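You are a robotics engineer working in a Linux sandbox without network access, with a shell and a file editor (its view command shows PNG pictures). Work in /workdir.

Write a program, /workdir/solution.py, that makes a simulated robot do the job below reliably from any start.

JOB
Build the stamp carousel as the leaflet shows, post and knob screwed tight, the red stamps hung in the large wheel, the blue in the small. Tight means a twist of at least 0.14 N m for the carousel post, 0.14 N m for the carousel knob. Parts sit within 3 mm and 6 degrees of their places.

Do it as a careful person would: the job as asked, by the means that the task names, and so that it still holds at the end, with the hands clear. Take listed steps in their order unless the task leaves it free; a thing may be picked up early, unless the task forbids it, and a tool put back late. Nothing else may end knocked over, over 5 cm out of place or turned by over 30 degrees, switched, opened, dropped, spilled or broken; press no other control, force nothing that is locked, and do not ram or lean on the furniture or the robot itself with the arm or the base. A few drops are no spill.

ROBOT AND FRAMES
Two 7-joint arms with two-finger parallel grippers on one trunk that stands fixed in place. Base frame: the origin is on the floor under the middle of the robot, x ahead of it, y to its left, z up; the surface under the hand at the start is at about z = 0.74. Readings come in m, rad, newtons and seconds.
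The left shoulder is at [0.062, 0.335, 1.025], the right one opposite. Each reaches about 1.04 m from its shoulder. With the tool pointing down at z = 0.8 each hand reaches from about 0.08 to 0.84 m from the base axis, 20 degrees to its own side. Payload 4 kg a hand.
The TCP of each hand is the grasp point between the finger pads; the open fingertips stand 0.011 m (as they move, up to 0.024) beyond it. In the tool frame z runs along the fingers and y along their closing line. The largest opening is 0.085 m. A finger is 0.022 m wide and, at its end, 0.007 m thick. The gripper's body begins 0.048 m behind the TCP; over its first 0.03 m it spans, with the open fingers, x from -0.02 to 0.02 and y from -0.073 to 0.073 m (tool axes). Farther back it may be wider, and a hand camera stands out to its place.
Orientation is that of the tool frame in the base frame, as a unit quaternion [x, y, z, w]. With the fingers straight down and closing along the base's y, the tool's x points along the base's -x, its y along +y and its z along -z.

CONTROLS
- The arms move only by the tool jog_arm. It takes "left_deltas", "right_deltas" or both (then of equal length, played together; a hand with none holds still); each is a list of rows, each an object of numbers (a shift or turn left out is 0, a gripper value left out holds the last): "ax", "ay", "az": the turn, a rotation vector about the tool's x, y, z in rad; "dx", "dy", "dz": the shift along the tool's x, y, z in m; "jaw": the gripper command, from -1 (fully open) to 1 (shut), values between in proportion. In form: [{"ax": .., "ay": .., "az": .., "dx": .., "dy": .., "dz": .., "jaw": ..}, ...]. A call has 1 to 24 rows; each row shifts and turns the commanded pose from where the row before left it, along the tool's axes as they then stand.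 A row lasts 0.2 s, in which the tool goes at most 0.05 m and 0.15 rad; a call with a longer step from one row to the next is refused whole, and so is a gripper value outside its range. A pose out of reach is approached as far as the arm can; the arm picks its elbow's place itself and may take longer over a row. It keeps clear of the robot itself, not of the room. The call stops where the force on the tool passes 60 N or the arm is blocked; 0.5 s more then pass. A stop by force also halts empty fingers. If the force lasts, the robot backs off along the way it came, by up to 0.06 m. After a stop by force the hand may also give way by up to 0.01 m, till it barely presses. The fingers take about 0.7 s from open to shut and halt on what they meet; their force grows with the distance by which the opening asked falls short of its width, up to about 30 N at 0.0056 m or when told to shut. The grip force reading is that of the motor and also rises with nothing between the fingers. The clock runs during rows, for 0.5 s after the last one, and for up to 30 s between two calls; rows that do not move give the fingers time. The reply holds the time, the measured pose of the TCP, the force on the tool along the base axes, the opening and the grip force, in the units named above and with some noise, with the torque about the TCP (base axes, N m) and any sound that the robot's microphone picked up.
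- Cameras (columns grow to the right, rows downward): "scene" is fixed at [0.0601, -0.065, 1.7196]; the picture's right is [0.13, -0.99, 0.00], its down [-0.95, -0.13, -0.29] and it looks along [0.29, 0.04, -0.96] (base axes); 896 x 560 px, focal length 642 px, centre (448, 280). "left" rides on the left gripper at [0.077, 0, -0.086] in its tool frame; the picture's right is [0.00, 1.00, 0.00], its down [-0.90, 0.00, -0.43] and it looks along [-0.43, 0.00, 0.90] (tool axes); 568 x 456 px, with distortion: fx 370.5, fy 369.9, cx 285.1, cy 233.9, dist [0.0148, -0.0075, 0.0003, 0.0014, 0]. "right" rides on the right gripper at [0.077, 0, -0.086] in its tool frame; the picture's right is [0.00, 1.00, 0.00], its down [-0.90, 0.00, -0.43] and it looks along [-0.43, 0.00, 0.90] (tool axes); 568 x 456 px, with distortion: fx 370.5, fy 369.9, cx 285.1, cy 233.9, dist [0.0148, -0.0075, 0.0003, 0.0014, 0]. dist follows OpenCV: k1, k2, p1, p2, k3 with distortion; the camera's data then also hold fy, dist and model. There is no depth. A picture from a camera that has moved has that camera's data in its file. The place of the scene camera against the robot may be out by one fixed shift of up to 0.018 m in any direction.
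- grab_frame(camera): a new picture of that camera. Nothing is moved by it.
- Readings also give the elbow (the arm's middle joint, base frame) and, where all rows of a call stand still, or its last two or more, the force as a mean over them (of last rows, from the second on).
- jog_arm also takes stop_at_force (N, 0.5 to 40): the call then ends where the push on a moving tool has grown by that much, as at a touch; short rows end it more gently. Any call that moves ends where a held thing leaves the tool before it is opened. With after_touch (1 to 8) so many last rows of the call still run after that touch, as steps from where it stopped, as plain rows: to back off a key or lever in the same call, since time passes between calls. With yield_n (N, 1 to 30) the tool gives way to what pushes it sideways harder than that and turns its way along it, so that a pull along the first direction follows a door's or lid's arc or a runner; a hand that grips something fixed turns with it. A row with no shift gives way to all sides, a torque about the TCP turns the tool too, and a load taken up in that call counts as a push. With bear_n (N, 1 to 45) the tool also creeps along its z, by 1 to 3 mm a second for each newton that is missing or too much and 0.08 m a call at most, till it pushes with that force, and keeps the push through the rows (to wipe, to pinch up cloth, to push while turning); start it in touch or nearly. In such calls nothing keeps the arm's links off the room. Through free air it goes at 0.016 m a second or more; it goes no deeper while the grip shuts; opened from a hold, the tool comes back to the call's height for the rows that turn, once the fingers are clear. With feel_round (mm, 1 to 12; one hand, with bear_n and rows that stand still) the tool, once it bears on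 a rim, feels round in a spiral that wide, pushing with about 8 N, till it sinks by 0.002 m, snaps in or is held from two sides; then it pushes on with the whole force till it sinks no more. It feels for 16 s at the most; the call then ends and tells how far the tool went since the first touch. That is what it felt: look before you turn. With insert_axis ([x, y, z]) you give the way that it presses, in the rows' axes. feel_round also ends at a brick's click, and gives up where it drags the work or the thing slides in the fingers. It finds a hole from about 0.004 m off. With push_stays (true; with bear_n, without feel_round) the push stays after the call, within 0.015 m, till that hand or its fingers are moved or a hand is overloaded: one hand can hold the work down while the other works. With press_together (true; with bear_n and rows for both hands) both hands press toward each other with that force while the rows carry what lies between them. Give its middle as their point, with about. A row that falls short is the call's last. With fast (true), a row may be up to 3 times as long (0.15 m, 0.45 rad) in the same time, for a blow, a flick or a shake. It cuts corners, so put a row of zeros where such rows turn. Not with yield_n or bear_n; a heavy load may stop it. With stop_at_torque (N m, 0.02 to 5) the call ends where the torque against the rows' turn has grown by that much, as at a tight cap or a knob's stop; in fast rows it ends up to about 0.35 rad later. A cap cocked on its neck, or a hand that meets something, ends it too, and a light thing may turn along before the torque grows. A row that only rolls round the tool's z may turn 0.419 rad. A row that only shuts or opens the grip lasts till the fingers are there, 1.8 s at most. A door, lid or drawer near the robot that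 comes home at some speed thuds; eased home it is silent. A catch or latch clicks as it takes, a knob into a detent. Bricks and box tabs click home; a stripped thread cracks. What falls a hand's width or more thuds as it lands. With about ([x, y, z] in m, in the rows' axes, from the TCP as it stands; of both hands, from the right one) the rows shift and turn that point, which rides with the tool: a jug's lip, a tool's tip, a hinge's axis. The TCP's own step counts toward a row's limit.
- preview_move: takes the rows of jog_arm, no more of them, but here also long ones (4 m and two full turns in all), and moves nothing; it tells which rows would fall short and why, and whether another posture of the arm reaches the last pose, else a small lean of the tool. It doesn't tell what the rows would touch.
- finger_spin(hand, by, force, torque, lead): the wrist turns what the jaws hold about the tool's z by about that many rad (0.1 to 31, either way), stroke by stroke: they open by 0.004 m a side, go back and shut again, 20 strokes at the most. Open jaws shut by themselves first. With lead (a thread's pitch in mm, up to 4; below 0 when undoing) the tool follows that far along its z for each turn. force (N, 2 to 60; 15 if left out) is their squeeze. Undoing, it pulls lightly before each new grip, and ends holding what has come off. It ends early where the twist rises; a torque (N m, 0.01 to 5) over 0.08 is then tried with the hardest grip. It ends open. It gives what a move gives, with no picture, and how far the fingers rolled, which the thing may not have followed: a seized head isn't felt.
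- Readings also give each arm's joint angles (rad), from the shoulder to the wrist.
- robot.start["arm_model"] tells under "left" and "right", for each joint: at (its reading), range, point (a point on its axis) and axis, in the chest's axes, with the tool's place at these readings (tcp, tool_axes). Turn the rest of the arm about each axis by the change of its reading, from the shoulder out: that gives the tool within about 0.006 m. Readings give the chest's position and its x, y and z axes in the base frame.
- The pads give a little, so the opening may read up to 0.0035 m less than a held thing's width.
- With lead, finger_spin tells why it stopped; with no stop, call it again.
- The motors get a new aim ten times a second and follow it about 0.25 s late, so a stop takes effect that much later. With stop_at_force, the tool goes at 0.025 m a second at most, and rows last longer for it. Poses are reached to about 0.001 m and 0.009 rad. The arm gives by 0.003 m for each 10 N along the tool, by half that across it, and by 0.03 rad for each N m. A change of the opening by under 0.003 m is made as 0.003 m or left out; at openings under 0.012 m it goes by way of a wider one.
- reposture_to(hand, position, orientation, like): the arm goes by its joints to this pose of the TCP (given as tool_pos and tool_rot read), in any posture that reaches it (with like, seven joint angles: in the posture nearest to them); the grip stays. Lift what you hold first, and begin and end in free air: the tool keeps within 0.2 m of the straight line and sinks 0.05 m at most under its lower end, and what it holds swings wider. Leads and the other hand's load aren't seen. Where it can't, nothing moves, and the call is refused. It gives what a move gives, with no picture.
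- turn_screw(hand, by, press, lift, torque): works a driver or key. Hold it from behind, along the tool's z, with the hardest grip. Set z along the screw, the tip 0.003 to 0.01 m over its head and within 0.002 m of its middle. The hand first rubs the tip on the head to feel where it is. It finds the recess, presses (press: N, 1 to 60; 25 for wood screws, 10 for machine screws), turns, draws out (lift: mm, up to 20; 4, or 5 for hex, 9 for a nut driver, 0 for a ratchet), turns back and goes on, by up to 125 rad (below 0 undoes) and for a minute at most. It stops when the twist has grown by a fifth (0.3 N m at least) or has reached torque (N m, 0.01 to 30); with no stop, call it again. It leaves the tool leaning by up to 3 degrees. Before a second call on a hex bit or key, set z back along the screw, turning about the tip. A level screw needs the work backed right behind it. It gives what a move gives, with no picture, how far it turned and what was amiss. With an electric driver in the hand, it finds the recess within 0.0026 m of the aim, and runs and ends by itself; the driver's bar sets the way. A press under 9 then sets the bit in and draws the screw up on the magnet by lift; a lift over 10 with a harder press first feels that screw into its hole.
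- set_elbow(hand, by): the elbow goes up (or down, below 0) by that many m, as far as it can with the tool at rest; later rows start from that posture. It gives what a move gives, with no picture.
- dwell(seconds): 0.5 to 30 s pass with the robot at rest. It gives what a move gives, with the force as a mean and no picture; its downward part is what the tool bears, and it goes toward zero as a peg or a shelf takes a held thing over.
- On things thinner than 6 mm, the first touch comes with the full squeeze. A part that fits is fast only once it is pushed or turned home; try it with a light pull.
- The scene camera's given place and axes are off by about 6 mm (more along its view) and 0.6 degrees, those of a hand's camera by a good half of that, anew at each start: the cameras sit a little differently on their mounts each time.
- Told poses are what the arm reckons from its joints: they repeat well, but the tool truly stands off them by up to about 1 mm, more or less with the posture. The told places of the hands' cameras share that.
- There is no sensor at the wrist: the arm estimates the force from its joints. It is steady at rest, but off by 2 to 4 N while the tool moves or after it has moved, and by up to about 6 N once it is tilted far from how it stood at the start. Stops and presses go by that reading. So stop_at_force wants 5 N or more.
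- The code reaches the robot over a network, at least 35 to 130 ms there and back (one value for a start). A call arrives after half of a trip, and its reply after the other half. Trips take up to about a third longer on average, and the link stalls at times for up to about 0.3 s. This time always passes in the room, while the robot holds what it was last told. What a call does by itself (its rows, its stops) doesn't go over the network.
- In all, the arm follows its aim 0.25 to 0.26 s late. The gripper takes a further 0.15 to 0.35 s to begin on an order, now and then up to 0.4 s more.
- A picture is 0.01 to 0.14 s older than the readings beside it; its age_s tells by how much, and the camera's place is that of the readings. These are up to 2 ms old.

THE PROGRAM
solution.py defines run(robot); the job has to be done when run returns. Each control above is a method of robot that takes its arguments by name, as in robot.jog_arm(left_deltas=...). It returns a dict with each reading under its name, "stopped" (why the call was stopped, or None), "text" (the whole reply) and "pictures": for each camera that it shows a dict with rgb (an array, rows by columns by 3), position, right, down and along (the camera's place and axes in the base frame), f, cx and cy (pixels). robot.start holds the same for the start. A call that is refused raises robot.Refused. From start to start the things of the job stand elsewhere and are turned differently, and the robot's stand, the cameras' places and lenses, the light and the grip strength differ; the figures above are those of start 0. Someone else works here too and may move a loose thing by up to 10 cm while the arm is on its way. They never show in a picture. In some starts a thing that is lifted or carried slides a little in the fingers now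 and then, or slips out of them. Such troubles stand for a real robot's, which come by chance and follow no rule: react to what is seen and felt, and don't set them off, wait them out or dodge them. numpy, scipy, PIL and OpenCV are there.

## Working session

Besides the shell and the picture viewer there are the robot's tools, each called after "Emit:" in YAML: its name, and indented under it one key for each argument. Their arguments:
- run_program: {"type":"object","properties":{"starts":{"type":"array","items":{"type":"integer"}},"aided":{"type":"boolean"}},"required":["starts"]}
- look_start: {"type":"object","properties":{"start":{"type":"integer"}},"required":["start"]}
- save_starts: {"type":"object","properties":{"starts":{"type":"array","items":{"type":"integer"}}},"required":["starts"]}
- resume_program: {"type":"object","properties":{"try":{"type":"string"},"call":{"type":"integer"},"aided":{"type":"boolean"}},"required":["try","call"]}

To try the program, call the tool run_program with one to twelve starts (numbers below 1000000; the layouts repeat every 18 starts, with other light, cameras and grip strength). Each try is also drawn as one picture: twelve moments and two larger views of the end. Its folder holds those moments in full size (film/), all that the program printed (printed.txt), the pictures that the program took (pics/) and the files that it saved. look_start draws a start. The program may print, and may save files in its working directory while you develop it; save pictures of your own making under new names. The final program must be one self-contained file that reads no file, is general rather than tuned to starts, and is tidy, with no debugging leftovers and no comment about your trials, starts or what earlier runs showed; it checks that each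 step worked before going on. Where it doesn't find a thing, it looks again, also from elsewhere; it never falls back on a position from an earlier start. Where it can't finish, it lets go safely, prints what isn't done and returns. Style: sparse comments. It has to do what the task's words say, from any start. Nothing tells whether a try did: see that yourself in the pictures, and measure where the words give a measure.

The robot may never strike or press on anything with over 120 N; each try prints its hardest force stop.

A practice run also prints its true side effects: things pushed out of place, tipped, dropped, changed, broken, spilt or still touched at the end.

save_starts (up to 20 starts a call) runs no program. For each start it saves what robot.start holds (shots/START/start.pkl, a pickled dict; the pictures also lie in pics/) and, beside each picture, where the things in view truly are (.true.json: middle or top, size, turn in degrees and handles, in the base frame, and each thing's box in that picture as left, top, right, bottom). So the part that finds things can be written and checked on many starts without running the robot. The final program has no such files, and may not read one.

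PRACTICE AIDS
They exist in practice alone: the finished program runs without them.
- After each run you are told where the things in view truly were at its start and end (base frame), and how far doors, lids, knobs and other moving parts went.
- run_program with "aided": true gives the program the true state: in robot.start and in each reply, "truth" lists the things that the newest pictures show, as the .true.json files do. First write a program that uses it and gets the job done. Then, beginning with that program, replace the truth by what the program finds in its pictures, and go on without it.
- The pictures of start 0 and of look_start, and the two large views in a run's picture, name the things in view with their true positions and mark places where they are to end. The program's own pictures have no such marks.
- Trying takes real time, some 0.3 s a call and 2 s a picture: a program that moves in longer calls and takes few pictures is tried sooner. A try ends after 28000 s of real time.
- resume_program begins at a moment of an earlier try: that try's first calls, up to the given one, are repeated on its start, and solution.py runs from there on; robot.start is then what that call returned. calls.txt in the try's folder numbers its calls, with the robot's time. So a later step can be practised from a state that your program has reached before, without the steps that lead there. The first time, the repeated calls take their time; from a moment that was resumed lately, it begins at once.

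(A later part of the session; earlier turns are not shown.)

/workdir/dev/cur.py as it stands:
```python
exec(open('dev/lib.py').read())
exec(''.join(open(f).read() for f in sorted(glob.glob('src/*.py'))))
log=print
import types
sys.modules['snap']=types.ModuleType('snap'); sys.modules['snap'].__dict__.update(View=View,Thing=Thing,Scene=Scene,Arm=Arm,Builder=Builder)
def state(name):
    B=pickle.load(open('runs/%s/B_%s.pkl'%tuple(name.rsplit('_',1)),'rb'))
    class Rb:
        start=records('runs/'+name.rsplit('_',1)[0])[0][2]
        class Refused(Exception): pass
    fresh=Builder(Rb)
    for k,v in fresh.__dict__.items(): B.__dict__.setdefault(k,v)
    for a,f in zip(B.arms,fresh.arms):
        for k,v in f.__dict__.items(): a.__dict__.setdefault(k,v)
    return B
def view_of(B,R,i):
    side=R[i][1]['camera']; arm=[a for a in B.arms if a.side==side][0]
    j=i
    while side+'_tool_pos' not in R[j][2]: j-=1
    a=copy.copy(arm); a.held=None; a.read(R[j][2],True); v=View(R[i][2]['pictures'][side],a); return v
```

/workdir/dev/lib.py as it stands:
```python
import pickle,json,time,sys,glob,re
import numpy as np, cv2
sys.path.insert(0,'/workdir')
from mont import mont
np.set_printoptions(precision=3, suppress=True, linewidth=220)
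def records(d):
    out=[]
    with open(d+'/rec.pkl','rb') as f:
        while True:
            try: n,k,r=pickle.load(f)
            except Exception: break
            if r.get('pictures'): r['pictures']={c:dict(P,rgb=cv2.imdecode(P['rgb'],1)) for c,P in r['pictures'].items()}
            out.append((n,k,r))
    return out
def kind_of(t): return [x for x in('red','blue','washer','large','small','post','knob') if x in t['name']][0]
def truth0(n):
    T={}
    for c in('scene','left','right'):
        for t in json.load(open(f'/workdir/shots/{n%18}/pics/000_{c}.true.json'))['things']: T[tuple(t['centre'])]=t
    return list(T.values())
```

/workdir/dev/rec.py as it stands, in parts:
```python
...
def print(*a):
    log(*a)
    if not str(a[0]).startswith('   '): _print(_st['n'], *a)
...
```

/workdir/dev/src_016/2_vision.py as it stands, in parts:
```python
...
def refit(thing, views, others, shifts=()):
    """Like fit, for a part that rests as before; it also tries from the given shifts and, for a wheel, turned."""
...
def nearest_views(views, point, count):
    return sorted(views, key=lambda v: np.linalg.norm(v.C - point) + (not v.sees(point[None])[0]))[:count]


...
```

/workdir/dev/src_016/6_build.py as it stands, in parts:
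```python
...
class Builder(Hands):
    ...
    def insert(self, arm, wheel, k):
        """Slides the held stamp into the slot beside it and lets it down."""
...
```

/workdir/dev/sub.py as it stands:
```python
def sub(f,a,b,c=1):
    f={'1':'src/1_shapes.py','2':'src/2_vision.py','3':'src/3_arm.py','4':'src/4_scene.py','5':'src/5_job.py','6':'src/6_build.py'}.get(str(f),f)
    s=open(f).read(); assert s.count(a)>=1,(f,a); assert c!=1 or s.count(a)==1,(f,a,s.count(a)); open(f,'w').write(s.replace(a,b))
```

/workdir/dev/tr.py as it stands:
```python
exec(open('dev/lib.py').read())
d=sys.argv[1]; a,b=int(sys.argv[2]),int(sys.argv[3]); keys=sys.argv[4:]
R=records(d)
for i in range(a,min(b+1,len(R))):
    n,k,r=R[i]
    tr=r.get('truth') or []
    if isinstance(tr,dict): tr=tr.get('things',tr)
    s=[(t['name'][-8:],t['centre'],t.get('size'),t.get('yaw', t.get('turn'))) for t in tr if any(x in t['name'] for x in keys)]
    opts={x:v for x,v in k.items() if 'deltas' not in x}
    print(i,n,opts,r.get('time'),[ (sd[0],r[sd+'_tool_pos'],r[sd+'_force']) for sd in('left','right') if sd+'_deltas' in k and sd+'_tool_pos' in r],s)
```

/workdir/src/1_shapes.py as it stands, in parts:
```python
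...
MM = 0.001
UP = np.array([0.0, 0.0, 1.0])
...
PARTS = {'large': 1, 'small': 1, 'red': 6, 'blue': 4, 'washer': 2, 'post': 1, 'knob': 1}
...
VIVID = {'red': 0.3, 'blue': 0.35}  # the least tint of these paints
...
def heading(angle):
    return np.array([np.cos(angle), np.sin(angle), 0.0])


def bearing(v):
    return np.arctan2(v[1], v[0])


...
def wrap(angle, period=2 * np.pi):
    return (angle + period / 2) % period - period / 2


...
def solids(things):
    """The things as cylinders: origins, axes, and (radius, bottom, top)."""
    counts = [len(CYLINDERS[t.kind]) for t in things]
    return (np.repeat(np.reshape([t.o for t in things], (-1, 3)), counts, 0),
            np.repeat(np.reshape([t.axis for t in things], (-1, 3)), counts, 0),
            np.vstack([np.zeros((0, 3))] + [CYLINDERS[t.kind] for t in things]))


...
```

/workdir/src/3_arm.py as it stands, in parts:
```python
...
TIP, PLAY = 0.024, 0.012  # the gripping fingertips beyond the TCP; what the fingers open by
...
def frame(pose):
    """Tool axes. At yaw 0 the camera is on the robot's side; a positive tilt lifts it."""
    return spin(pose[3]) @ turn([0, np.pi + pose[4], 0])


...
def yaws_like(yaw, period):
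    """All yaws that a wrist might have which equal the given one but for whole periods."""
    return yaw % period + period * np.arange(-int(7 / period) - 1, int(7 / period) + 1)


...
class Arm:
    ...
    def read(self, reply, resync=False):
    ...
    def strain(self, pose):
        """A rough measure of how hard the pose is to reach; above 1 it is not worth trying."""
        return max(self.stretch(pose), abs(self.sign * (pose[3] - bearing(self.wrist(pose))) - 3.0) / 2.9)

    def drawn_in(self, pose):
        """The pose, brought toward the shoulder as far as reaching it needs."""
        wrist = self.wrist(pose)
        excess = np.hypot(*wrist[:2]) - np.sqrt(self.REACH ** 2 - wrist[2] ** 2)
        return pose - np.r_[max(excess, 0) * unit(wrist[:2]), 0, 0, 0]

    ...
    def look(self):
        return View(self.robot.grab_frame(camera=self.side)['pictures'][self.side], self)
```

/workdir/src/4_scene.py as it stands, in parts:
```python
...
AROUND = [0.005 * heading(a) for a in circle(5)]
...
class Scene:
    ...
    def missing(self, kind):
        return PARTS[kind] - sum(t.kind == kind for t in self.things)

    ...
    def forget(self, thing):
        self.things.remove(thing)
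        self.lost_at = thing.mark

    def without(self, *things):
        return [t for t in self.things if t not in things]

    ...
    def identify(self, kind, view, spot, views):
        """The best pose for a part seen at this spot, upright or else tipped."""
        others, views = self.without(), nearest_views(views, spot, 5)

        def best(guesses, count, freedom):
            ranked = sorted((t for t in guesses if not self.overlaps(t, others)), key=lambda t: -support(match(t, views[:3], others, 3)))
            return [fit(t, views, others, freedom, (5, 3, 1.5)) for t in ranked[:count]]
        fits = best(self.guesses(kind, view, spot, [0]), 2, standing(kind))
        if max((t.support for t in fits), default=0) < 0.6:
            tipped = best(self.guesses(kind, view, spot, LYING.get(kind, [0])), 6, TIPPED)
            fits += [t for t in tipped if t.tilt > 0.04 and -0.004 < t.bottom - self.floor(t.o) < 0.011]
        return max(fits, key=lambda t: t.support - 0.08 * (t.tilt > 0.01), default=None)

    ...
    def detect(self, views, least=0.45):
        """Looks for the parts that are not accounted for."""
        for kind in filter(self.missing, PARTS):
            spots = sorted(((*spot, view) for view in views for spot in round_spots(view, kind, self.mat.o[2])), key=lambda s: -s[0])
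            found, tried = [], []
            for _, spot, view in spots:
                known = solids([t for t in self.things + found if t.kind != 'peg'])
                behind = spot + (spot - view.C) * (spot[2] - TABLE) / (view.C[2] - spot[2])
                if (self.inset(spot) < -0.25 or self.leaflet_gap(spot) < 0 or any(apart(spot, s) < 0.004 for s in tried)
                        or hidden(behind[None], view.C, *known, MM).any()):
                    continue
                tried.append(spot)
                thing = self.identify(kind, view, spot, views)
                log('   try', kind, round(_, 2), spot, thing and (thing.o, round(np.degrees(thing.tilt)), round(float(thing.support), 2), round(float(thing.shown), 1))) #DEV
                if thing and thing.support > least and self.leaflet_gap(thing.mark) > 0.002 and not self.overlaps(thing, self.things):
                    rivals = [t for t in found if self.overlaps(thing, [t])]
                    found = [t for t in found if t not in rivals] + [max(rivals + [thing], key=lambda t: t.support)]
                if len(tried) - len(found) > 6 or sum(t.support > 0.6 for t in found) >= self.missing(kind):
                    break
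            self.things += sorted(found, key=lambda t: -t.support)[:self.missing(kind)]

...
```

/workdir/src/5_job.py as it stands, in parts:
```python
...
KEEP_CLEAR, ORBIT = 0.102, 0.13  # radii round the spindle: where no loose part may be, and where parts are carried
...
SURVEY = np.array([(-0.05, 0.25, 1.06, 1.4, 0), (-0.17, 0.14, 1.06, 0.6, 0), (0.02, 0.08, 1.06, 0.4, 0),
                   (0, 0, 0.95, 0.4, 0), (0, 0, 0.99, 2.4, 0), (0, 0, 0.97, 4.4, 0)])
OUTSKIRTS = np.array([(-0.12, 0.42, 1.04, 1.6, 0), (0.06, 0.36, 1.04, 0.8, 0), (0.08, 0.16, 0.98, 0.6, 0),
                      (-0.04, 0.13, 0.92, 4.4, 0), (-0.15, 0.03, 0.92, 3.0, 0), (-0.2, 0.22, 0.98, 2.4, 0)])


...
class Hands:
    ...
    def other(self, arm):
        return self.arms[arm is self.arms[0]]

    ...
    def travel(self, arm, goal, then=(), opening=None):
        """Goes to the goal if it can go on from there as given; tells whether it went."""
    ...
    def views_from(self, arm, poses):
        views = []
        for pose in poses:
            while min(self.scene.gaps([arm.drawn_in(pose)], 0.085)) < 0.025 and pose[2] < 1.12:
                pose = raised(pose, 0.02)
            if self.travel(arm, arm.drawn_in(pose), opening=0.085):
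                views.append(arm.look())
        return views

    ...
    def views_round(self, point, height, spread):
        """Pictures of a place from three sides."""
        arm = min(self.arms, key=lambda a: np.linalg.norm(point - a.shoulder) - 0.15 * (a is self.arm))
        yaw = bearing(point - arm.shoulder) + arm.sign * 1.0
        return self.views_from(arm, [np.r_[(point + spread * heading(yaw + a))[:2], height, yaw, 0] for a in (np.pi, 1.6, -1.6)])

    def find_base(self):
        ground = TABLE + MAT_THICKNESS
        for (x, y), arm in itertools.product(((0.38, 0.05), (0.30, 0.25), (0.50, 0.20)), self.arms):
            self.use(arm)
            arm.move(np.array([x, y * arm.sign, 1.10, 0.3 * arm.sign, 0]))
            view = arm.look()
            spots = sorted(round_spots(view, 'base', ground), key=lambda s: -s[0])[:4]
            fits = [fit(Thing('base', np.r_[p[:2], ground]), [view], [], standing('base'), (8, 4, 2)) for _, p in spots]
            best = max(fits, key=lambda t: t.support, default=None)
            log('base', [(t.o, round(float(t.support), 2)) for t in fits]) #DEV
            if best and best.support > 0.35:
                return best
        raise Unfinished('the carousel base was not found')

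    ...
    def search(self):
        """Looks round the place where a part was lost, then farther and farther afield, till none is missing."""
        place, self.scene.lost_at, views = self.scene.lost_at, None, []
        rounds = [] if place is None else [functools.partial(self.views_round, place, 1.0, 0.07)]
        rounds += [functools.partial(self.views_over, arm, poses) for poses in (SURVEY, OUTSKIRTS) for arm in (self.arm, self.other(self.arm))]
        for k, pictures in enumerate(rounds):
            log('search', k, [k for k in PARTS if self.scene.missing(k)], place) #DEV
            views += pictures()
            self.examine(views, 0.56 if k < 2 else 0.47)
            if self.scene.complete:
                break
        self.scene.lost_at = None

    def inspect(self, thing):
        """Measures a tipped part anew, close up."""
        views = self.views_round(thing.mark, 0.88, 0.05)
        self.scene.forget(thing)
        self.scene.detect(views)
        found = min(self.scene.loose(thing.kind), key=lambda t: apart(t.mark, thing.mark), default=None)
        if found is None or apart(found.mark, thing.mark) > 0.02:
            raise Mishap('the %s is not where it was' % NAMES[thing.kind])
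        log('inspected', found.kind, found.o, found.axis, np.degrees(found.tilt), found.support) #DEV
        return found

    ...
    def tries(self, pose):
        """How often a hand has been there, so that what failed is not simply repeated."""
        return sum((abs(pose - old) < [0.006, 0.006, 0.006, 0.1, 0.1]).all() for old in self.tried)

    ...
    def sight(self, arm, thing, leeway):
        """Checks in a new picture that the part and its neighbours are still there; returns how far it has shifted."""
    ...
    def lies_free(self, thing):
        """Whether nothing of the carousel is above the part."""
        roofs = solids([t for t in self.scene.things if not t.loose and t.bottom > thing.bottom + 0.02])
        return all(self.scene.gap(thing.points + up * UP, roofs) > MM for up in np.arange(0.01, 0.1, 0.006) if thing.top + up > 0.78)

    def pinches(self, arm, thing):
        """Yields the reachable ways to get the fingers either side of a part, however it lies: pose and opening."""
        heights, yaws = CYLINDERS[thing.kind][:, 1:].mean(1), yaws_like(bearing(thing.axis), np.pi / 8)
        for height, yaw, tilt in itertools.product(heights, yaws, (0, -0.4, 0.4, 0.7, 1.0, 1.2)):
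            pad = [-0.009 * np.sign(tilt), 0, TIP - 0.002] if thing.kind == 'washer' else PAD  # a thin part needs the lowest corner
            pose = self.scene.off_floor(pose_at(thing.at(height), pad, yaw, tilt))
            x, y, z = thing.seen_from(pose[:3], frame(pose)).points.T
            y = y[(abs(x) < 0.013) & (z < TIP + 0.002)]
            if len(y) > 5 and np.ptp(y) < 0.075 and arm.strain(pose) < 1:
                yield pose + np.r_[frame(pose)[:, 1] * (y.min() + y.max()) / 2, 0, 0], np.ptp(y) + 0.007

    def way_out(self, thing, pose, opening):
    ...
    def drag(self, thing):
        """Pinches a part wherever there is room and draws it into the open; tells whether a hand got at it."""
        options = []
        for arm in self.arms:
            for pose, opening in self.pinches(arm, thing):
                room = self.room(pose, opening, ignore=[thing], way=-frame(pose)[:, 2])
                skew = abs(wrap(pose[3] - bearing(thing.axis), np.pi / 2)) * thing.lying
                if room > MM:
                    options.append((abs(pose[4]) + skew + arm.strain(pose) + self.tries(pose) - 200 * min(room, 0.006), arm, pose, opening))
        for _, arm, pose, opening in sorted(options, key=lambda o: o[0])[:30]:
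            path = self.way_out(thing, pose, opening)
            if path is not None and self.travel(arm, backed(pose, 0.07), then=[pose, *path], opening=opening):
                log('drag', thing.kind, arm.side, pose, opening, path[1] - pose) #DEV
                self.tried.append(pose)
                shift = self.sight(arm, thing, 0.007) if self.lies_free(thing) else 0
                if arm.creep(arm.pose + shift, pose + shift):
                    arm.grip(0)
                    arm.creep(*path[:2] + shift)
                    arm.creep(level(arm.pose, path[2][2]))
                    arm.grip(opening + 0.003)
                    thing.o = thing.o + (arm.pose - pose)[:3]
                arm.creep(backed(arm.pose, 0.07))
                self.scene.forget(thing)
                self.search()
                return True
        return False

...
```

Emit:
run_program:
  starts: [3,11,14,2]
  aided: true

```text
start 3: the program ran to its end; ended at 1513 s after 1040 calls; force stops 0; side effects: none; picture: runs/018_start3/film.png
truly, at the start (base frame, m): brass washer middle [0.538, -0.085, 0.759], turned -90.0 degrees; large wheel middle [0.571, 0.27, 0.76], turned -90.0 degrees; red knob stamp middle [0.468, 0.299, 0.78], turned 97.0 degrees; red knob stamp middle [0.379, 0.229, 0.78], turned 145.0 degrees; red knob stamp middle [0.428, -0.013, 0.78], turned -155.0 degrees; red knob stamp middle [0.475, 0.393, 0.771], turned -170.0 degrees; red knob stamp middle [0.532, -0.031, 0.78], turned -127.0 degrees; red knob stamp middle [0.63, -0.013, 0.78], turned -158.0 degrees; brass washer middle [0.478, -0.085, 0.759], turned -90.0 degrees; small wheel middle [0.501, -0.195, 0.76], turned 4.0 degrees; blue knob stamp middle [0.395, 0.112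, 0.78], turned -171.0 degrees; blue knob stamp middle [0.394, -0.077, 0.78], turned -46.0 degrees; blue knob stamp middle [0.358, -0.009, 0.78], turned 177.0 degrees; blue knob stamp middle [0.338, -0.23, 0.771], turned 39.0 degrees; carousel post middle [0.613, -0.08, 0.806], turned 90.0 degrees; carousel knob middle [0.636, 0.055, 0.765], turned -36.0 degrees
truly, at the end (base frame, m): brass washer middle [0.392, 0.012, 0.751], turned -98.0 degrees; large wheel middle [0.523, 0.06, 0.845], turned -90.0 degrees; red knob stamp middle [0.468, 0.299, 0.78], turned 97.0 degrees; red knob stamp middle [0.379, 0.229, 0.78], turned 145.0 degrees; red knob stamp middle [0.604, 0.321, 0.78], turned -166.0 degrees; red knob stamp middle [0.475, 0.393, 0.771], turned -170.0 degrees; red knob stamp middle [0.604, -0.16, 0.78], turned -82.0 degrees; blue knob stamp middle [0.395, 0.112, 0.78], turned -171.0 degrees; carousel post middle [0.613, -0.08, 0.806], turned 90.0 degrees; carousel knob middle [0.552, 0.198, 0.765], turned 46.0 degrees; carousel foot middle [0.523, 0.06, 0.808], turned -90.0 degrees; stamp carousel leaflet middle [0.83, 0.136, 0.873], turned -91.0 degrees; carousel board middle [0.503, 0.06, 0.753], turned -90.0 degrees; blue basket middle [0.828, 0.54, 0.78], turned -90.0 degrees; yellow t-shirt middle [0.831, 0.549, 0.776], its own corners (two of the hem, then the upper outer ends) [[0.752, 0.545, 0.745], [0.824, 0.553, 0.745], [0.88, 0.451, 0.745], [0.776, 0.626, 0.745]], the middle of its top edge [0.915, 0.526, 0.749], 20% lying open; folded yellow t-shirt middle [0.513, -0.385, 0.771], turned -89.0 degrees
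109 PUT blue [ 0.568 -0.049  0.761]
152 PUT red [0.551 0.13  0.761]
175 PUT washer [0.462 0.013 0.752]
198 PUT knob [0.462 0.107 0.751]
232 UNDER [('blue', np.float64(0.059), np.float64(1.4)), ('red', np.float64(0.099), np.float64(1.6)), ('washer', np.float64(0.078), np.float64(0.0)), ('knob', np.float64(0.077), np.float64(0.0))]
241 Trouble: the blue stamp is not where it was.
628 TIDY True True [('blue', np.float64(1.3))] True
638 Trouble: the blue stamp is not where it was.
719 TIDY True True [] False
731 PUT red [0.483 0.22  0.761]
912 TO LEAFLET True
1039 TIDY True True [] False
real 2187 cpu 266

start 11: the program ran to its end; ended at 1509 s after 1126 calls; force stops 0; side effects: none; picture: runs/018_start11/film.png
truly, at the start (base frame, m): brass washer middle [0.488, -0.135, 0.759], turned -90.0 degrees; large wheel middle [0.521, 0.22, 0.76], turned -90.0 degrees; red knob stamp middle [0.349, 0.307, 0.78], turned -61.0 degrees; red knob stamp middle [0.316, 0.202, 0.78], turned 138.0 degrees; red knob stamp middle [0.356, 0.043, 0.78], turned 99.0 degrees; red knob stamp middle [0.415, 0.274, 0.78], turned -90.0 degrees; red knob stamp middle [0.593, 0.088, 0.78], turned -113.0 degrees; red knob stamp middle [0.376, -0.1, 0.78], turned 0.0 degrees; brass washer middle [0.428, -0.135, 0.759], turned -90.0 degrees; small wheel middle [0.533, -0.225, 0.76], turned -90.0 degrees; blue knob stamp middle [0.381, -0.22, 0.78], turned -161.0 degrees; blue knob stamp middle [0.4, -0.274, 0.78], turned -52.0 degrees; blue knob stamp middle [0.37, -0.145, 0.78], turned -3.0 degrees; blue knob stamp middle [0.447, -0.179, 0.78], turned 47.0 degrees; carousel post middle [0.563, -0.13, 0.806], turned 90.0 degrees; carousel knob middle [0.305,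 -0.048, 0.765], turned 29.0 degrees
truly, at the end (base frame, m): large wheel middle [0.473, 0.01, 0.845], turned -90.0 degrees; red knob stamp middle [0.349, 0.307, 0.78], turned -61.0 degrees; red knob stamp middle [0.316, 0.202, 0.78], turned 138.0 degrees; red knob stamp middle [0.554, 0.269, 0.78], turned -64.0 degrees; red knob stamp middle [0.415, 0.274, 0.78], turned -90.0 degrees; red knob stamp middle [0.593, 0.088, 0.78], turned -113.0 degrees; red knob stamp middle [0.376, -0.1, 0.78], turned 0.0 degrees; brass washer middle [0.517, -0.098, 0.751], turned -82.0 degrees; small wheel middle [0.533, -0.225, 0.76], turned -90.0 degrees; blue knob stamp middle [0.381, -0.22, 0.78], turned -161.0 degrees; blue knob stamp middle [0.4, -0.274, 0.78], turned -52.0 degrees; blue knob stamp middle [0.413, 0.058, 0.766], turned 65.0 degrees; blue knob stamp middle [0.447, -0.179, 0.78], turned 47.0 degrees; carousel post middle [0.435, -0.23, 0.806], turned 45.0 degrees; carousel knob middle [0.372, 0.13, 0.765], turned -168.0 degrees; folded yellow t-shirt middle [0.463, -0.435, 0.771], turned -89.0 degrees
76 PUT blue [0.378 0.08  0.761]
137 PUT red [0.5   0.08  0.762]
161 PUT washer [ 0.504 -0.06   0.76 ]
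184 PUT knob [ 0.411 -0.038  0.751]
237 UNDER [('blue', np.float64(0.055), np.float64(1.2)), ('red', np.float64(0.095), np.float64(1.7)), ('washer', np.float64(0.077), np.float64(0.0)), ('knob', np.float64(0.079), np.float64(0.0))]
246 Trouble: the blue stamp is not where it was.
521 Trouble: the knob is not where it was.
601 Trouble: the blue stamp is not where it was.
642 TIDY True True [('knob', np.float64(1.18)), ('blue', np.float64(1.37))] True
645 Trouble: the knob is not where it was.
661 Trouble: the blue stamp is not where it was.
769 TIDY True True [] False
782 PUT red [0.453 0.169 0.761]
875 Trouble: the right hand was stopped on its way.
930 Trouble: the blue stamp is not where it was.
994 Trouble: the blue stamp is not where it was.
1030 Trouble: the blue stamp is not where it was.
1049 Trouble: the blue stamp is not where it was.
1068 Trouble: the blue stamp is not where it was.
1087 Trouble: the blue stamp is not where it was.
1106 Trouble: the blue stamp is not where it was.
1125 Trouble: the blue stamp is not where it was.
1125 TIDY False False [] False
real 2236 cpu 254

start 14: the program ran to its end; ended at 1563 s after 1109 calls; force stops 0; side effects: none; picture: runs/018_start14/film.png
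truly, at the start (base frame, m): brass washer middle [0.538, -0.085, 0.759], turned -90.0 degrees; large wheel middle [0.571, 0.27, 0.76], turned -90.0 degrees; red knob stamp middle [0.367, 0.324, 0.78], turned 147.0 degrees; red knob stamp middle [0.45, 0.264, 0.78], turned 78.0 degrees; red knob stamp middle [0.356, 0.034, 0.78], turned 35.0 degrees; red knob stamp middle [0.454, 0.359, 0.78], turned -62.0 degrees; red knob stamp middle [0.386, 0.15, 0.78], turned -162.0 degrees; red knob stamp middle [0.623, 0.114, 0.78], turned -71.0 degrees; brass washer middle [0.478, -0.085, 0.759], turned -90.0 degrees; small wheel middle [0.583, -0.175, 0.76], turned -90.0 degrees; blue knob stamp middle [0.368, -0.121, 0.78], turned -104.0 degrees; blue knob stamp middle [0.41, 0.056, 0.78], turned -174.0 degrees; blue knob stamp middle [0.438, -0.057, 0.78], turned 86.0 degrees; blue knob stamp middle [0.392, -0.015, 0.78], turned -104.0 degrees; carousel post middle [0.613, -0.08, 0.806], turned 90.0 degrees; carousel knob middle [0.461, -0.221, 0.765], turned -89.0 degrees
truly, at the end (base frame, m): brass washer middle [0.413, 0.154, 0.751], turned -5.0 degrees; large wheel middle [0.523, 0.06, 0.845], turned -90.0 degrees; red knob stamp middle [0.367, 0.324, 0.78], turned 147.0 degrees; red knob stamp middle [0.45, 0.264, 0.78], turned 78.0 degrees; red knob stamp middle [0.356, 0.034, 0.78], turned 35.0 degrees; red knob stamp middle [0.454, 0.359, 0.78], turned -62.0 degrees; red knob stamp middle [0.484, 0.199, 0.78], turned -116.0 degrees; red knob stamp middle [0.54, 0.374, 0.758], turned -180.0 degrees; small wheel middle [0.583, -0.175, 0.76], turned -90.0 degrees; blue knob stamp middle [0.368, -0.121, 0.78], turned -104.0 degrees; blue knob stamp middle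 [0.624, 0.16, 0.78], turned -174.0 degrees; blue knob stamp middle [0.386, 0.077, 0.761], turned 137.0 degrees; blue knob stamp middle [0.392, -0.015, 0.78], turned -104.0 degrees; carousel post middle [0.613, -0.08, 0.806], turned 90.0 degrees; carousel knob middle [0.432, -0.061, 0.765], turned -53.0 degrees; folded yellow t-shirt middle [0.513, -0.385, 0.771], turned -89.0 degrees
109 PUT blue [ 0.429 -0.012  0.761]
184 PUT red [0.55 0.13 0.76]
246 PUT washer [0.462 0.106 0.759]
271 PUT knob [ 0.552 -0.011  0.751]
309 UNDER [('red', np.float64(0.099), np.float64(1.7)), ('blue', np.float64(0.058), np.float64(1.3)), ('washer', np.float64(0.075), np.float64(0.0)), ('knob', np.float64(0.077), np.float64(0.0))]
346 Trouble: the blue stamp is not where it was.
553 Trouble: the blue stamp is not where it was.
634 TIDY True True [] False
634 TIDY True True [] False
646 PUT red [0.543 0.321 0.761]
738 TO LEAFLET False
747 Trouble: the red stamp is not where it was.
778 Trouble: the red stamp is not where it was.
868 Trouble: the blue stamp is not where it was.
1067 Trouble: the red stamp is not where it was.
1108 TIDY False True [('blue', np.float64(1.6)), ('red', np.float64(1.24))] True
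real 2282 cpu 282

start 2: the program ran to its end; ended at 861 s after 605 calls; force stops 0; side effects: none; picture: runs/018_start2/film.png
truly, at the start (base frame, m): brass washer middle [0.538, -0.235, 0.759], turned -90.0 degrees; large wheel middle [0.571, 0.12, 0.76], turned -90.0 degrees; red knob stamp middle [0.365, 0.195, 0.78], turned 85.0 degrees; red knob stamp middle [0.539, -0.19, 0.78], turned -158.0 degrees; red knob stamp middle [0.61, -0.045, 0.78], turned 104.0 degrees; red knob stamp middle [0.366, 0.246, 0.771], turned -30.0 degrees; red knob stamp middle [0.394, 0.098, 0.78], turned -22.0 degrees; red knob stamp middle [0.388, -0.015, 0.78], turned -167.0 degrees; brass washer middle [0.478, -0.235, 0.759], turned -90.0 degrees; small wheel middle [0.582, -0.341, 0.76], turned -177.0 degrees; blue knob stamp middle [0.394, -0.25, 0.78], turned -60.0 degrees; blue knob stamp middle [0.44, -0.367, 0.78], turned -145.0 degrees; blue knob stamp middle [0.667, -0.173, 0.771], turned 80.0 degrees; blue knob stamp middle [0.492, -0.338, 0.78], turned 74.0 degrees; carousel post middle [0.613, -0.23, 0.806], turned 90.0 degrees; carousel knob middle [0.456, 0.048, 0.765], turned -153.0 degrees
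truly, at the end (base frame, m): large wheel middle [0.523, -0.091, 0.845], turned -90.0 degrees; red knob stamp middle [0.365, 0.195, 0.78], turned 85.0 degrees; red knob stamp middle [0.505, -0.29, 0.78], turned -139.0 degrees; red knob stamp middle [0.424, -0.191, 0.78], turned 135.0 degrees; red knob stamp middle [0.366, 0.246, 0.771], turned -30.0 degrees; red knob stamp middle [0.394, 0.098, 0.78], turned -22.0 degrees; red knob stamp middle [0.483, 0.17, 0.78], turned 4.0 degrees; small wheel middle [0.582, -0.341, 0.76], turned -177.0 degrees; blue knob stamp middle [0.394, -0.25, 0.78], turned -60.0 degrees; blue knob stamp middle [0.44, -0.367, 0.78], turned -145.0 degrees; blue knob stamp middle [0.544, 0.169, 0.78], turned 50.0 degrees; carousel post middle [0.463, 0.032, 0.806], turned 105.0 degrees; folded yellow t-shirt middle [0.513, -0.534, 0.771], turned -89.0 degrees; folded yellow t-shirt middle [0.523, -0.53, 0.75], turned -91.0 degrees
111 PUT blue [ 0.429 -0.162  0.759]
152 PUT red [ 0.462 -0.046  0.761]
175 PUT washer [ 0.553 -0.164  0.762]
198 PUT knob [ 0.551 -0.019  0.752]
234 UNDER [('blue', np.float64(0.055), np.float64(1.3)), ('red', np.float64(0.097), np.float64(1.6)), ('washer', np.float64(0.079), np.float64(0.0)), ('knob', np.float64(0.076), np.float64(0.0))]
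474 TIDY True True [] True
474 TIDY True True [] True
486 PUT red [0.483 0.13  0.761]
524 Trouble: the left hand was stopped on its way.
604 TIDY True True [] True
real 1404 cpu 92
```

```bash
cd /workdir && for s in 3 11 2; do echo == $s; grep -E ' (drag|Trouble:|TIDY|UNDER|TO|inspected|pick|set) ' runs/018_start$s/log.txt | awk '$1>=232 && $1<=770' | sed -e 's/  */ /g' -e 's/\([0-9]\.[0-9][0-9][0-9]\)[0-9]*/\1/g' | cut -c1-135 | grep -v 'set down' | head -42; done
```

```text
== 3
 232 330 UNDER [('blue', np.float64(0.059), np.float64(1.4)), ('red', np.float64(0.099), np.float64(1.6)), ('washer', np.float64(0.078)
 241 336 Trouble: the blue stamp is not where it was.
 338 473 inspected red [0.538 0.136 0.764] [-0.926 0.369 -0.082] 94.718 0.823
 341 485 drag red left [ 0.512 0.154 0.779 4.333 -0.4 ] 0.070 [0. 0.07 0.003 0. 0. ]
 444 634 inspected red [0.537 0.207 0.763] [-0.929 0.361 -0.075] 94.283 0.803
 446 641 pick red left [0.49 0.225 0.777 2.771 0. ] room 0.017 18
 470 667 inspected red [0.633 0.241 0.764] [-0.997 0.008 -0.075] 94.307 0.822
 472 675 pick red left [0.574 0.242 0.775 3.134 0.8 ] room 0.013 36
 491 708 drag washer right [ 0.462 0.012 0.777 -2.356 0.4 ] 0.034 [-0.07 0. 0.003 0. 0. ]
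 581 845 drag knob left [0.457 0.112 0.789 2.356 0.4 ] 0.036 [0.092 0.092 0.003 0. 0. ]
 628 904 TIDY True True [('blue', np.float64(1.3))] True
 638 921 Trouble: the blue stamp is not where it was.
 719 1036 TIDY True True [] False
 721 1046 pick red left [0.483 0.199 0.819 2.356 0. ] room 0.03 22
== 11
 237 338 UNDER [('blue', np.float64(0.055), np.float64(1.2)), ('red', np.float64(0.095), np.float64(1.7)), ('washer', np.float64(0.077)
 246 343 Trouble: the blue stamp is not where it was.
 342 476 inspected red [0.485 0.083 0.765] [-0.955 0.283 -0.084] 94.826 0.823
 345 489 drag red left [0.458 0.098 0.777 1.282 0.4 ] 0.070 [-0.027 0.065 0.003 0. 0. ]
 447 635 inspected red [0.459 0.149 0.764] [-0.957 0.278 -0.087] 94.976 0.829
 449 642 pick red left [0.412 0.163 0.777 2.859 0. ] room 0.021 26
 473 668 inspected red [0.585 0.187 0.765] [-0.997 -0.001 -0.078] 94.464 0.822
 476 680 pick red right [ 0.526 0.187 0.776 -3.14 0.8 ] room 0.021 48
 497 719 drag knob right [ 0.407 -0.043 0.789 -2.356 0.4 ] 0.036 [-0.07 0. 0.025 0. 0. ]
 521 754 Trouble: the knob is not where it was.
 540 776 inspected knob [ 0.485 -0.092 0.759] [-0.749 0.551 0.369] 68.346 0.734
 542 786 drag knob right [ 0.469 -0.088 0.777 -2.205 0.4 ] 0.043 [-0.148 0.061 0.025 0. 0. ]
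 560 834 pick post right [ 0.564 -0.131 0.822 -1.833 0. ] room 0.03 165
 577 858 drag washer right [ 0.504 -0.068 0.776 -1.178 0.7 ] 0.034 [ 0.015 -0.037 0.003 0. 0. ]
 601 886 Trouble: the blue stamp is not where it was.
 642 934 TIDY True True [('knob', np.float64(1.18)), ('blue', np.float64(1.37))] True
 645 934 Trouble: the knob is not where it was.
 661 961 Trouble: the blue stamp is not where it was.
 751 1100 inspected knob [ 0.341 -0.032 0.758] [-0.715 0.603 0.354] 69.292 0.707
 754 1112 pick knob right [ 0.318 -0.013 0.783 -0.701 -0.6 ] room 0.03 23
 769 1131 TIDY True True [] False
== 2
 234 329 UNDER [('blue', np.float64(0.055), np.float64(1.3)), ('red', np.float64(0.097), np.float64(1.6)), ('washer', np.float64(0.079)
 243 335 inspected blue [ 0.439 -0.155 0.76 ] [0.795 0.563 0.224] 77.028 0.852
 245 341 drag blue left [ 0.458 -0.142 0.782 0.616 -0.4 ] 0.028 [-0.092 0.092 0.025 0. 0. ]
 270 375 inspected red [ 0.455 -0.059 0.764] [-0.559 -0.827 -0.067] 93.844 0.864
 272 384 drag red left [ 0.432 -0.081 0.779 2.547 0.4 ] 0.070 [0.061 0.148 0.003 0. 0. ]
 297 421 inspected blue [ 0.352 -0.061 0.761] [ 0.819 0.573 -0.024] 91.397 0.885
 299 425 pick blue left [ 0.359 -0.057 0.778 0.611 0. ] room 0.028 34
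 323 449 inspected red [0.516 0.092 0.765] [-0.546 -0.834 -0.074] 94.244 0.862
 325 454 pick red left [0.488 0.05 0.778 0.991 0. ] room 0.008 30
 350 484 inspected blue [0.565 0.116 0.761] [-0.015 1. -0.006] 90.359 0.884
 352 488 pick blue left [0.564 0.176 0.776 1.586 0.8 ] room 0.03 47
 376 513 inspected red [0.458 0.054 0.764] [ 0.864 0.5 -0.066] 93.805 0.882
 378 517 pick red left [0.465 0.058 0.781 0.524 0. ] room 0.010 38
 402 541 inspected red [0.587 0.062 0.764] [ 0.508 0.858 -0.072] 94.157 0.857
 404 545 pick red left [0.617 0.113 0.775 1.036 0.8 ] room 0.010 36
 422 575 pick post right [ 0.614 -0.231 0.822 -1.833 0. ] room 0.03 110
 441 603 drag washer right [ 0.553 -0.163 0.777 -1.178 0.4 ] 0.034 [ 0.015 -0.037 0.003 0. 0. ]
 459 636 drag knob left [ 0.554 -0.013 0.789 1.178 0.4 ] 0.036 [0.049 0.049 0.003 0. 0. ]
 474 657 TIDY True True [] True
 474 657 TIDY True True [] True
 476 662 pick red left [0.483 0.15 0.819 1.309 0. ] room 0.021 22
 506 690 inspected red [0.483 0.146 0.764] [-0.031 0.997 -0.066] 93.798 0.873
 512 702 drag red left [0.476 0.176 0.779 3.172 0.4 ] 0.070 [ 0.219 -0.208 0.08 0. 0. ]
 524 741 Trouble: the left hand was stopped on its way.
 553 777 inspected red [ 0.702 -0.062 0.755] [ 0.006 0.998 -0.062] 93.567 0.823
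 560 792 drag red left [ 0.696 -0.031 0.768 3.136 0.4 ] 0.070 [-0.073 0.176 0.025 0. 0. ]
 587 832 inspected red [0.632 0.113 0.764] [-0.007 0.999 -0.052] 92.985 0.850
 589 837 pick red left [0.632 0.172 0.776 1.578 0.8 ] room 0.010 42
 604 857 TIDY True True [] True
```

```bash
cd /workdir && grep -v '   try' runs/018_start2/log.txt | cut -c1-200 | grep -v -e '   slot' -e '   track' | awk '$1>=512 && $1<=526'; grep -v '   try' runs/018_start11/log.txt | cut -c1-200 | grep -v -e '   slot' -e '   track' | awk '($1>=860 && $1<=877) || ($1>=497 && $1<=522)'; python - <<'E'
exec(open('dev/cur.py').read())
for d,a,b,s in (('runs/018_start2',512,526,'left'),('runs/018_start11',868,877,'right')):
  R=records(d)
  for i in range(a,b):
    n,k,r=R[i]
    if n=='jog_arm': print(i,[a for a in k if 'deltas' in a], np.array(r[s+'_tool_pos']), r[s+'_opening'], r[s+'_force'], (r['stopped'] or '')[:90])
E
```

```text
 512  702 drag red left [0.476 0.176 0.779 3.172 0.4  ] 0.07012436614990913 [ 0.219 -0.208  0.08   0.     0.   ]
 513  702    sight [0.237 0.263 0.   ] 0.82 0.88
 522  736 search 0 ['red'] [ 0.701 -0.011  0.752]
 524  741       short left [ 0.612 -0.026  1.     0.637  0.02 ] [ 0.015 -0.312 -5.3  ] [0.1, 1.4, 0.2] 
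 524  741 Trouble: the left hand was stopped on its way.
 525  745 search 0 ['red'] None
 497  719       short right [ 0.388 -0.062  0.854 -2.356  0.4  ] [-1.824 -0.684 -2.132] [-2.3, -3.4, 2.1] 
 497  719 drag knob right [ 0.407 -0.043  0.789 -2.356  0.4  ] 0.03697906068652965 [-0.07   0.     0.025  0.     0.   ]
 503  736 search 0 ['blue', 'knob'] [ 0.342 -0.038  0.773]
 514  750       short right [ 0.423 -0.058  0.9   -0.446  0.   ] [ 1.516 -1.27   1.3  ] [-0.8, -1.3, 2.7] 
 521  754 Trouble: the knob is not where it was.
 522  762 search 0 ['knob'] [ 0.468 -0.079  0.766]
 862 1253    now red [0.315 0.203 0.749] 0
 862 1253    now red [0.415 0.275 0.749] 0
 862 1253    now red [ 0.376 -0.101  0.749] 0
 862 1253    now red [0.348 0.308 0.749] 0
 862 1253    now red [0.594 0.088 0.749] 0
 862 1253    now red [0.451 0.184 0.765] 94
 863 1264       short right [ 0.38 -0.5   1.08 -1.9   0.  ] [-2.6 -0.2 -0.3] [-1.9, -1.7, 3.1] 
 872 1270 inspected red [0.453 0.184 0.764] [-0.033  0.997 -0.064] 93.65485799839341 0.8620160067354445
 875 1279       | right hand out of reach, approached as far as the arm can: row 10 (row 10: joint 1 at its end (1 is at the shoulder); short by 0.026 m and 0.07 rad)
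 875 1279       short right [ 0.427  0.221  0.844 -0.359 -0.4  ] [ -24.915 -308.582  236.477] [-0.6, 0.8, 0.5] 
 875 1279 Trouble: the right hand was stopped on its way.
 875 1279 search 0 ['blue'] [0.45  0.234 0.761]
 876 1282       short right [ 0.38 -0.5   1.08 -1.9   0.  ] [ 1.7 -0.7  1.4] [-1.0, 1.5, 1.9] 
512 ['left_deltas'] [0.449 0.176 0.844] 0.0703 [-0.7, 1.0, -1.2] 
514 ['left_deltas'] [0.476 0.177 0.778] 0.0703 [-2.3, 1.4, -0.3] 
515 ['left_deltas'] [0.476 0.177 0.779] 0.0623 [-2.2, 1.2, -0.4] 
516 ['left_deltas'] [0.5   0.153 0.857] 0.0623 [-1.2, 0.4, -0.2] 
517 ['left_deltas'] [0.587 0.071 0.856] 0.0623 [-1.2, 0.6, -2.1] 
518 ['left_deltas'] [ 0.673 -0.011  0.855] 0.0623 [-1.9, 0.9, -0.4] 
519 ['left_deltas'] [ 0.695 -0.031  0.856] 0.0623 [-2.3, 1.8, -2.7] 
520 ['left_deltas'] [ 0.696 -0.031  0.77 ] 0.0623 [-2.1, -0.6, 3.8] 
521 ['left_deltas'] [ 0.696 -0.031  0.77 ] 0.0728 [-2.5, -1.3, -0.1] 
522 ['left_deltas'] [ 0.669 -0.032  0.831] 0.0728 [0.4, 0.6, -3.6] 
524 ['left_deltas'] [ 0.612 -0.026  0.995] 0.0847 [0.1, 1.4, 0.2] 
525 ['left_deltas'] [ 0.587 -0.007  1.055] 0.0847 [0.3, -0.4, -1.6] 
868 ['left_deltas'] [ 0.378 -0.5    1.08 ] 0.0853 [-1.4, 0.6, 1.1] 
871 ['left_deltas'] [ 0.377 -0.5    1.08 ] 0.0853 [-1.2, 0.7, 1.7] 
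873 ['left_deltas'] [ 0.378 -0.5    1.08 ] 0.0853 [-1.1, -0.3, 1.4] 
875 ['right_deltas'] [ 0.402 -0.088  1.08 ] 0.0683 [-0.6, 0.8, 0.5] 
876 ['right_deltas'] [ 0.382 -0.501  1.081] 0.0683 [-1.0, 1.5, 1.9] 
```

```bash
cd /workdir && python dev/tr.py runs/018_start11 497 504 'carousel knob' | cut -c1-220;  python - <<'E'
exec(open('dev/cur.py').read())
R=records('runs/018_start11')
for i in range(497,504):
    n,k,r=R[i]; s='right'
    if n=='jog_arm': print(i, np.array(r[s+'_tool_pos']), r[s+'_opening'], r[s+'_force'], (r['stopped'] or '')[:90])
E
```

```text
497 jog_arm {} 718.8 [('r', [0.3862, -0.0629, 0.8515], [-2.3, -3.4, 2.1])] [('sel knob', [0.412, -0.037, 0.765], [0.03, 0.03, 0.033], -68.0)]
498 jog_arm {'stop_at_force': 8} 722.7 [('r', [0.4092, -0.0437, 0.7898], [-0.7, -3.2, 0.8])] [('sel knob', [0.473, -0.082, 0.763], [0.03, 0.03, 0.033], -99.0)]
499 jog_arm {} 724.1 [('r', [0.4091, -0.0438, 0.7897], [-0.7, -3.2, 0.9])] [('sel knob', [0.473, -0.082, 0.763], [0.03, 0.03, 0.033], -99.0)]
500 jog_arm {'stop_at_force': 8} 729.3 [('r', [0.3392, -0.0428, 0.8144], [-0.3, -1.5, 2.8])] [('sel knob', [0.473, -0.082, 0.763], [0.03, 0.03, 0.033], -99.0)]
501 jog_arm {'stop_at_force': 8} 731.3 [('r', [0.3389, -0.0428, 0.7903], [-1.1, -2.8, -0.5])] [('sel knob', [0.473, -0.082, 0.763], [0.03, 0.03, 0.033], -99.0)]
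502 jog_arm {} 732.7 [('r', [0.3389, -0.0428, 0.7904], [-1.0, -2.9, -0.5])] [('sel knob', [0.473, -0.082, 0.763], [0.03, 0.03, 0.033], -99.0)]
503 jog_arm {'stop_at_force': 8} 736.4 [('r', [0.3199, -0.0625, 0.8552], [0.2, -2.3, 1.2])] [('sel knob', [0.473, -0.082, 0.763], [0.03, 0.03, 0.033], -99.0)]
504 preview_move {} None [] [('sel knob', [0.473, -0.082, 0.763], [0.03, 0.03, 0.033], -99.0)]
497 [ 0.386 -0.063  0.852] 0.0375 [-2.3, -3.4, 2.1] 
498 [ 0.409 -0.044  0.79 ] 0.0375 [-0.7, -3.2, 0.8] 
499 [ 0.409 -0.044  0.79 ] 0.0 [-0.7, -3.2, 0.9] 
500 [ 0.339 -0.043  0.814] 0.0 [-0.3, -1.5, 2.8] 
501 [ 0.339 -0.043  0.79 ] 0.0 [-1.1, -2.8, -0.5] 
502 [ 0.339 -0.043  0.79 ] 0.04 [-1.0, -2.9, -0.5] 
503 [ 0.32  -0.062  0.855] 0.04 [0.2, -2.3, 1.2] 
```

```bash
cd /workdir && python - <<'E'
exec(open('dev/sub.py').read())
sub(5,"however it lies: pose and opening.","however it lies: pose and width.")
sub(5,"if len(y) > 5 and np.ptp(y) < 0.075 and arm.strain(pose) < 1:","if len(y) > 5 and np.ptp(y) < 0.085 - PLAY and arm.strain(pose) < 1:")
sub(5,"0, 0], np.ptp(y) + 0.007\n","0, 0], np.ptp(y)\n")
sub(5,'''            for pose, opening in self.pinches(arm, thing):
                room = self.room(pose, opening, ignore=[thing], way=-frame(pose)[:, 2])
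                skew = abs(wrap(pose[3] - bearing(thing.axis), np.pi / 2)) * thing.lying
                if room > MM:
                    options.append((abs(pose[4]) + skew + arm.strain(pose) + self.tries(pose) - 200 * min(room, 0.006), arm, pose, opening))
''','''            for (pose, width), play in itertools.product(self.pinches(arm, thing), (PLAY, 0.007)):
                room = self.room(pose, width + play, ignore=[thing], way=-frame(pose)[:, 2])
                cost = abs(pose[4]) + arm.strain(pose) + self.tries(pose) - 200 * (play + min(room, 0.006))
                if room > MM:
                    options.append((cost + thing.lying * abs(wrap(pose[3] - bearing(thing.axis), np.pi / 2)), arm, pose, width + play))
''')
sub(5,'''                shift = self.sight(arm, thing, 0.007) if self.lies_free(thing) else 0
''','''                seen = refit(thing, [arm.look()], self.scene.without(thing), AROUND)
                shift = np.r_[seen.mark - thing.mark, 0, 0] * (seen.support > 0.45)  # the wheel may hide it
''')
sub(5,'''            if self.travel(arm, arm.drawn_in(pose), opening=0.085):
                views.append(arm.look())
''','''            with contextlib.suppress(Mishap):
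                if self.travel(arm, arm.drawn_in(pose), opening=0.085):
                    views.append(arm.look())
''')
sub(5,'''    def find_base(self):
''','''    def views_under(self, sides):
        """Slanting pictures of what lies under the wheels."""
        views = []
        for side in sides:
            point = self.scene.base.o + ORBIT * heading(side) + 0.1 * UP
            options = [(arm, np.r_[point, yaw, -0.4]) for arm in self.arms for yaw in yaws_like(side + np.pi, 2 * np.pi)]
            arm, pose = min(options, key=lambda o: o[0].strain(o[1]) + 0.2 * (o[0] is not self.arm))
            views += self.views_from(arm, [pose])
        return views

    def find_base(self):
''')
sub(5,'''OUTSKIRTS = np.array([(-0.12, 0.42, 1.04, 1.6, 0), (0.06, 0.36, 1.04, 0.8, 0), (0.08, 0.16, 0.98, 0.6, 0),
                      (-0.04, 0.13, 0.92, 4.4, 0), (-0.15, 0.03, 0.92, 3.0, 0), (-0.2, 0.22, 0.98, 2.4, 0)])
''','''OUTSKIRTS = np.array([(-0.12, 0.42, 1.04, 1.6, 0), (0.06, 0.36, 1.04, 0.8, 0), (0.08, 0.16, 0.98, 0.6, 0),
                      (-0.15, 0.03, 0.92, 3.0, 0), (-0.2, 0.22, 0.98, 2.4, 0)])
''')
sub(5,'''        rounds = [] if place is None else [functools.partial(self.views_round, place, 1.0, 0.07)]
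        rounds += [functools.partial(self.views_over, arm, poses) for poses in (SURVEY, OUTSKIRTS) for arm in (self.arm, self.other(self.arm))]
''','''        rounds = [functools.partial(self.views_over, arm, poses) for poses in (SURVEY, OUTSKIRTS) for arm in (self.arm, self.other(self.arm))]
        rounds.insert(1, functools.partial(self.views_under, np.arange(1, 8) * np.pi / 4))
        if place is not None:
            rounds.insert(0, functools.partial(self.views_round, place, 1.0, 0.07))
''')
sub(5,'''        views = self.views_round(thing.mark, 0.88, 0.05)
        self.scene.forget(thing)
''','''        side = bearing(thing.mark - self.scene.base.o)
        views = self.views_round(thing.mark, 0.88, 0.05) if self.lies_free(thing) else self.views_under(side + np.array([-0.7, 0, 0.7]))
        self.scene.forget(thing)
''')
sub(4,"others, views = self.without(), nearest_views(views, spot, 5)","others, views = self.without(), [view] + nearest_views([v for v in views if v is not view], spot, 4)")
sub(4,"known = solids([t for t in self.things + found if t.kind != 'peg'])","known = solids([t for t in self.things + found if t.kind == kind or not (kind in VIVID or t.kind == 'peg')])")
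E
sed -n '/def detect/,/def refresh/p' src/4_scene.py; ls runs/018_start3 | grep B_ | sed 's/B_//;s/.pkl//' | sort -n | tr '\n' ' '
```

```text
    def detect(self, views, least=0.45):
        """Looks for the parts that are not accounted for."""
        for kind in filter(self.missing, PARTS):
            spots = sorted(((*spot, view) for view in views for spot in round_spots(view, kind, self.mat.o[2])), key=lambda s: -s[0])
            found, tried = [], []
            for _, spot, view in spots:
                known = solids([t for t in self.things + found if t.kind == kind or not (kind in VIVID or t.kind == 'peg')])
                behind = spot + (spot - view.C) * (spot[2] - TABLE) / (view.C[2] - spot[2])
                if (self.inset(spot) < -0.25 or self.leaflet_gap(spot) < 0 or any(apart(spot, s) < 0.004 for s in tried)
                        or hidden(behind[None], view.C, *known, MM).any()):
                    continue
                tried.append(spot)
                thing = self.identify(kind, view, spot, views)
                log('   try', kind, round(_, 2), spot, thing and (thing.o, round(np.degrees(thing.tilt)), round(float(thing.support), 2), round(float(thing.shown), 1))) #DEV
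                if thing and thing.support > least and self.leaflet_gap(thing.mark) > 0.002 and not self.overlaps(thing, self.things):
                    rivals = [t for t in found if self.overlaps(thing, [t])]
                    found = [t for t in found if t not in rivals] + [max(rivals + [thing], key=lambda t: t.support)]
                if len(tried) - len(found) > 6 or sum(t.support > 0.6 for t in found) >= self.missing(kind):
                    break
            self.things += sorted(found, key=lambda t: -t.support)[:self.missing(kind)]

    def refresh(self, views):
40 49 57 67 75 111 154 177 200 209 232 242 328 347 434 453 461 479 487 497 577 588 628 639 733 834 912 932 1012 1031 
```

```bash
cd /workdir && cat > dev/t_search.py <<'E'
exec(open('dev/cur.py').read())
name,a,b=sys.argv[1],int(sys.argv[2]),int(sys.argv[3])
B=state(name+'_%d'%a); R=records('runs/'+name)
views=[view_of(B,R,i) for i in range(a+1,b+1) if R[i][0]=='grab_frame']
print(len(views),[k for k in PARTS if B.scene.missing(k)])
B.scene.detect(views,0.47); print('complete',B.scene.complete)
E
python dev/t_search.py 018_start3 242 328 | cut -c1-150; python dev/tr.py runs/018_start3 328 329 blue | cut -c1-500;  ls runs/018_start14 | grep B_ | sed 's/B_//;s/.pkl//' | sort -n | tr '\n' ' '; grep -E ' (drag|Trouble:|TIDY|UNDER|TO|inspected|pick) ' runs/018_start14/log.txt | awk '$1>=309' | sed -e 's/  */ /g' -e 's/\([0-9]\.[0-9][0-9][0-9]\)[0-9]*/\1/g' | cut -c1-135 | head -40
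```

```text
27 ['blue']
   try blue 0.82 [ 0.539 -0.007  0.799] (array([ 0.565, -0.036,  0.756]), 61, 0.66, 1.0)
complete True
328 grab_frame {'camera': 'right'} None [] [('ob stamp', [0.395, 0.112, 0.78], [0.024, 0.024, 0.062], -171.0), ('ob stamp', [0.394, -0.077, 0.78], [0.024, 0.024, 0.062], -46.0), ('ob stamp', [0.553, -0.011, 0.766], [0.024, 0.024, 0.062], -155.0), ('ob stamp', [0.338, -0.23, 0.771], [0.024, 0.024, 0.062], 39.0)]
329 jog_arm {} 465.8 [('r', [0.378, -0.5004, 1.0791], [-1.3, 1.6, -0.5])] [('ob stamp', [0.395, 0.112, 0.78], [0.024, 0.024, 0.062], -171.0), ('ob stamp', [0.394, -0.077, 0.78], [0.024, 0.024, 0.062], -46.0), ('ob stamp', [0.553, -0.011, 0.766], [0.024, 0.024, 0.062], -155.0), ('ob stamp', [0.338, -0.23, 0.771], [0.024, 0.024, 0.062], 39.0)]
40 50 58 67 75 111 186 248 273 282 309 327 337 347 433 452 460 478 486 495 503 513 523 534 544 554 648 738 748 769 779 859 869 949 967 1053 1068  309 414 UNDER [('red', np.float64(0.099), np.float64(1.7)), ('blue', np.float64(0.058), np.float64(1.3)), ('washer', np.float64(0.075)
 318 420 inspected red [0.536 0.135 0.764] [-0.928 0.364 -0.082] 94.723 0.836
 321 433 drag red left [ 0.509 0.152 0.779 4.339 -0.4 ] 0.070 [0.038 0.092 0.003 0. 0. ]
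 346 469 Trouble: the blue stamp is not where it was.
 443 603 inspected red [0.574 0.226 0.764] [-0.927 0.367 -0.081] 94.631 0.817
 445 609 pick red left [0.527 0.245 0.777 2.765 0. ] room 0.03 15
 469 633 inspected red [0.58 0.234 0.763] [-0.508 0.859 -0.058] 93.338 0.861
 471 638 pick red left [0.55 0.285 0.775 2.104 0.8 ] room 0.011 26
 488 664 pick red left [0.386 0.15 0.819 1.309 0. ] room 0.021 191
 507 691 drag washer right [ 0.456 0.107 0.776 -3.534 0.7 ] 0.034 [-0.049 0.049 0.003 0. 0. ]
 527 736 drag knob right [ 0.555 -0.017 0.789 -4.32 -0.4 ] 0.036 [-0.12 -0.05 0.003 0. 0. ]
 553 774 Trouble: the blue stamp is not where it was.
 634 874 TIDY True True [] False
 634 874 TIDY True True [] False
 636 882 pick red left [0.543 0.319 0.819 2.356 0. ] room 0.03 22
 738 1036 inspected red [0.45 0.264 0.749] [0. 0. 1.] 0.0 0.865
 738 1036 TO LEAFLET False
 747 1045 Trouble: the red stamp is not where it was.
 778 1083 Trouble: the red stamp is not where it was.
 868 1223 Trouble: the blue stamp is not where it was.
 958 1338 inspected red [0.484 0.029 0.772] [-0.754 -0.627 -0.198] 101.409 0.484
 960 1346 drag red left [ 0.444 -0.004 0.779 0.694 0. ] 0.028 [-0.071 0.071 0.025 0. 0. ]
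1062 1488 inspected red [0.406 0.094 0.763] [-0.758 -0.652 -0.017] 90.977 0.482
1064 1495 pick red right [ 0.397 0.086 0.779 -2.432 0.4 ] room 0.006 4
1067 1499 Trouble: the red stamp is not where it was.
1108 1552 TIDY False True [('blue', np.float64(1.6)), ('red', np.float64(1.24))] True
```

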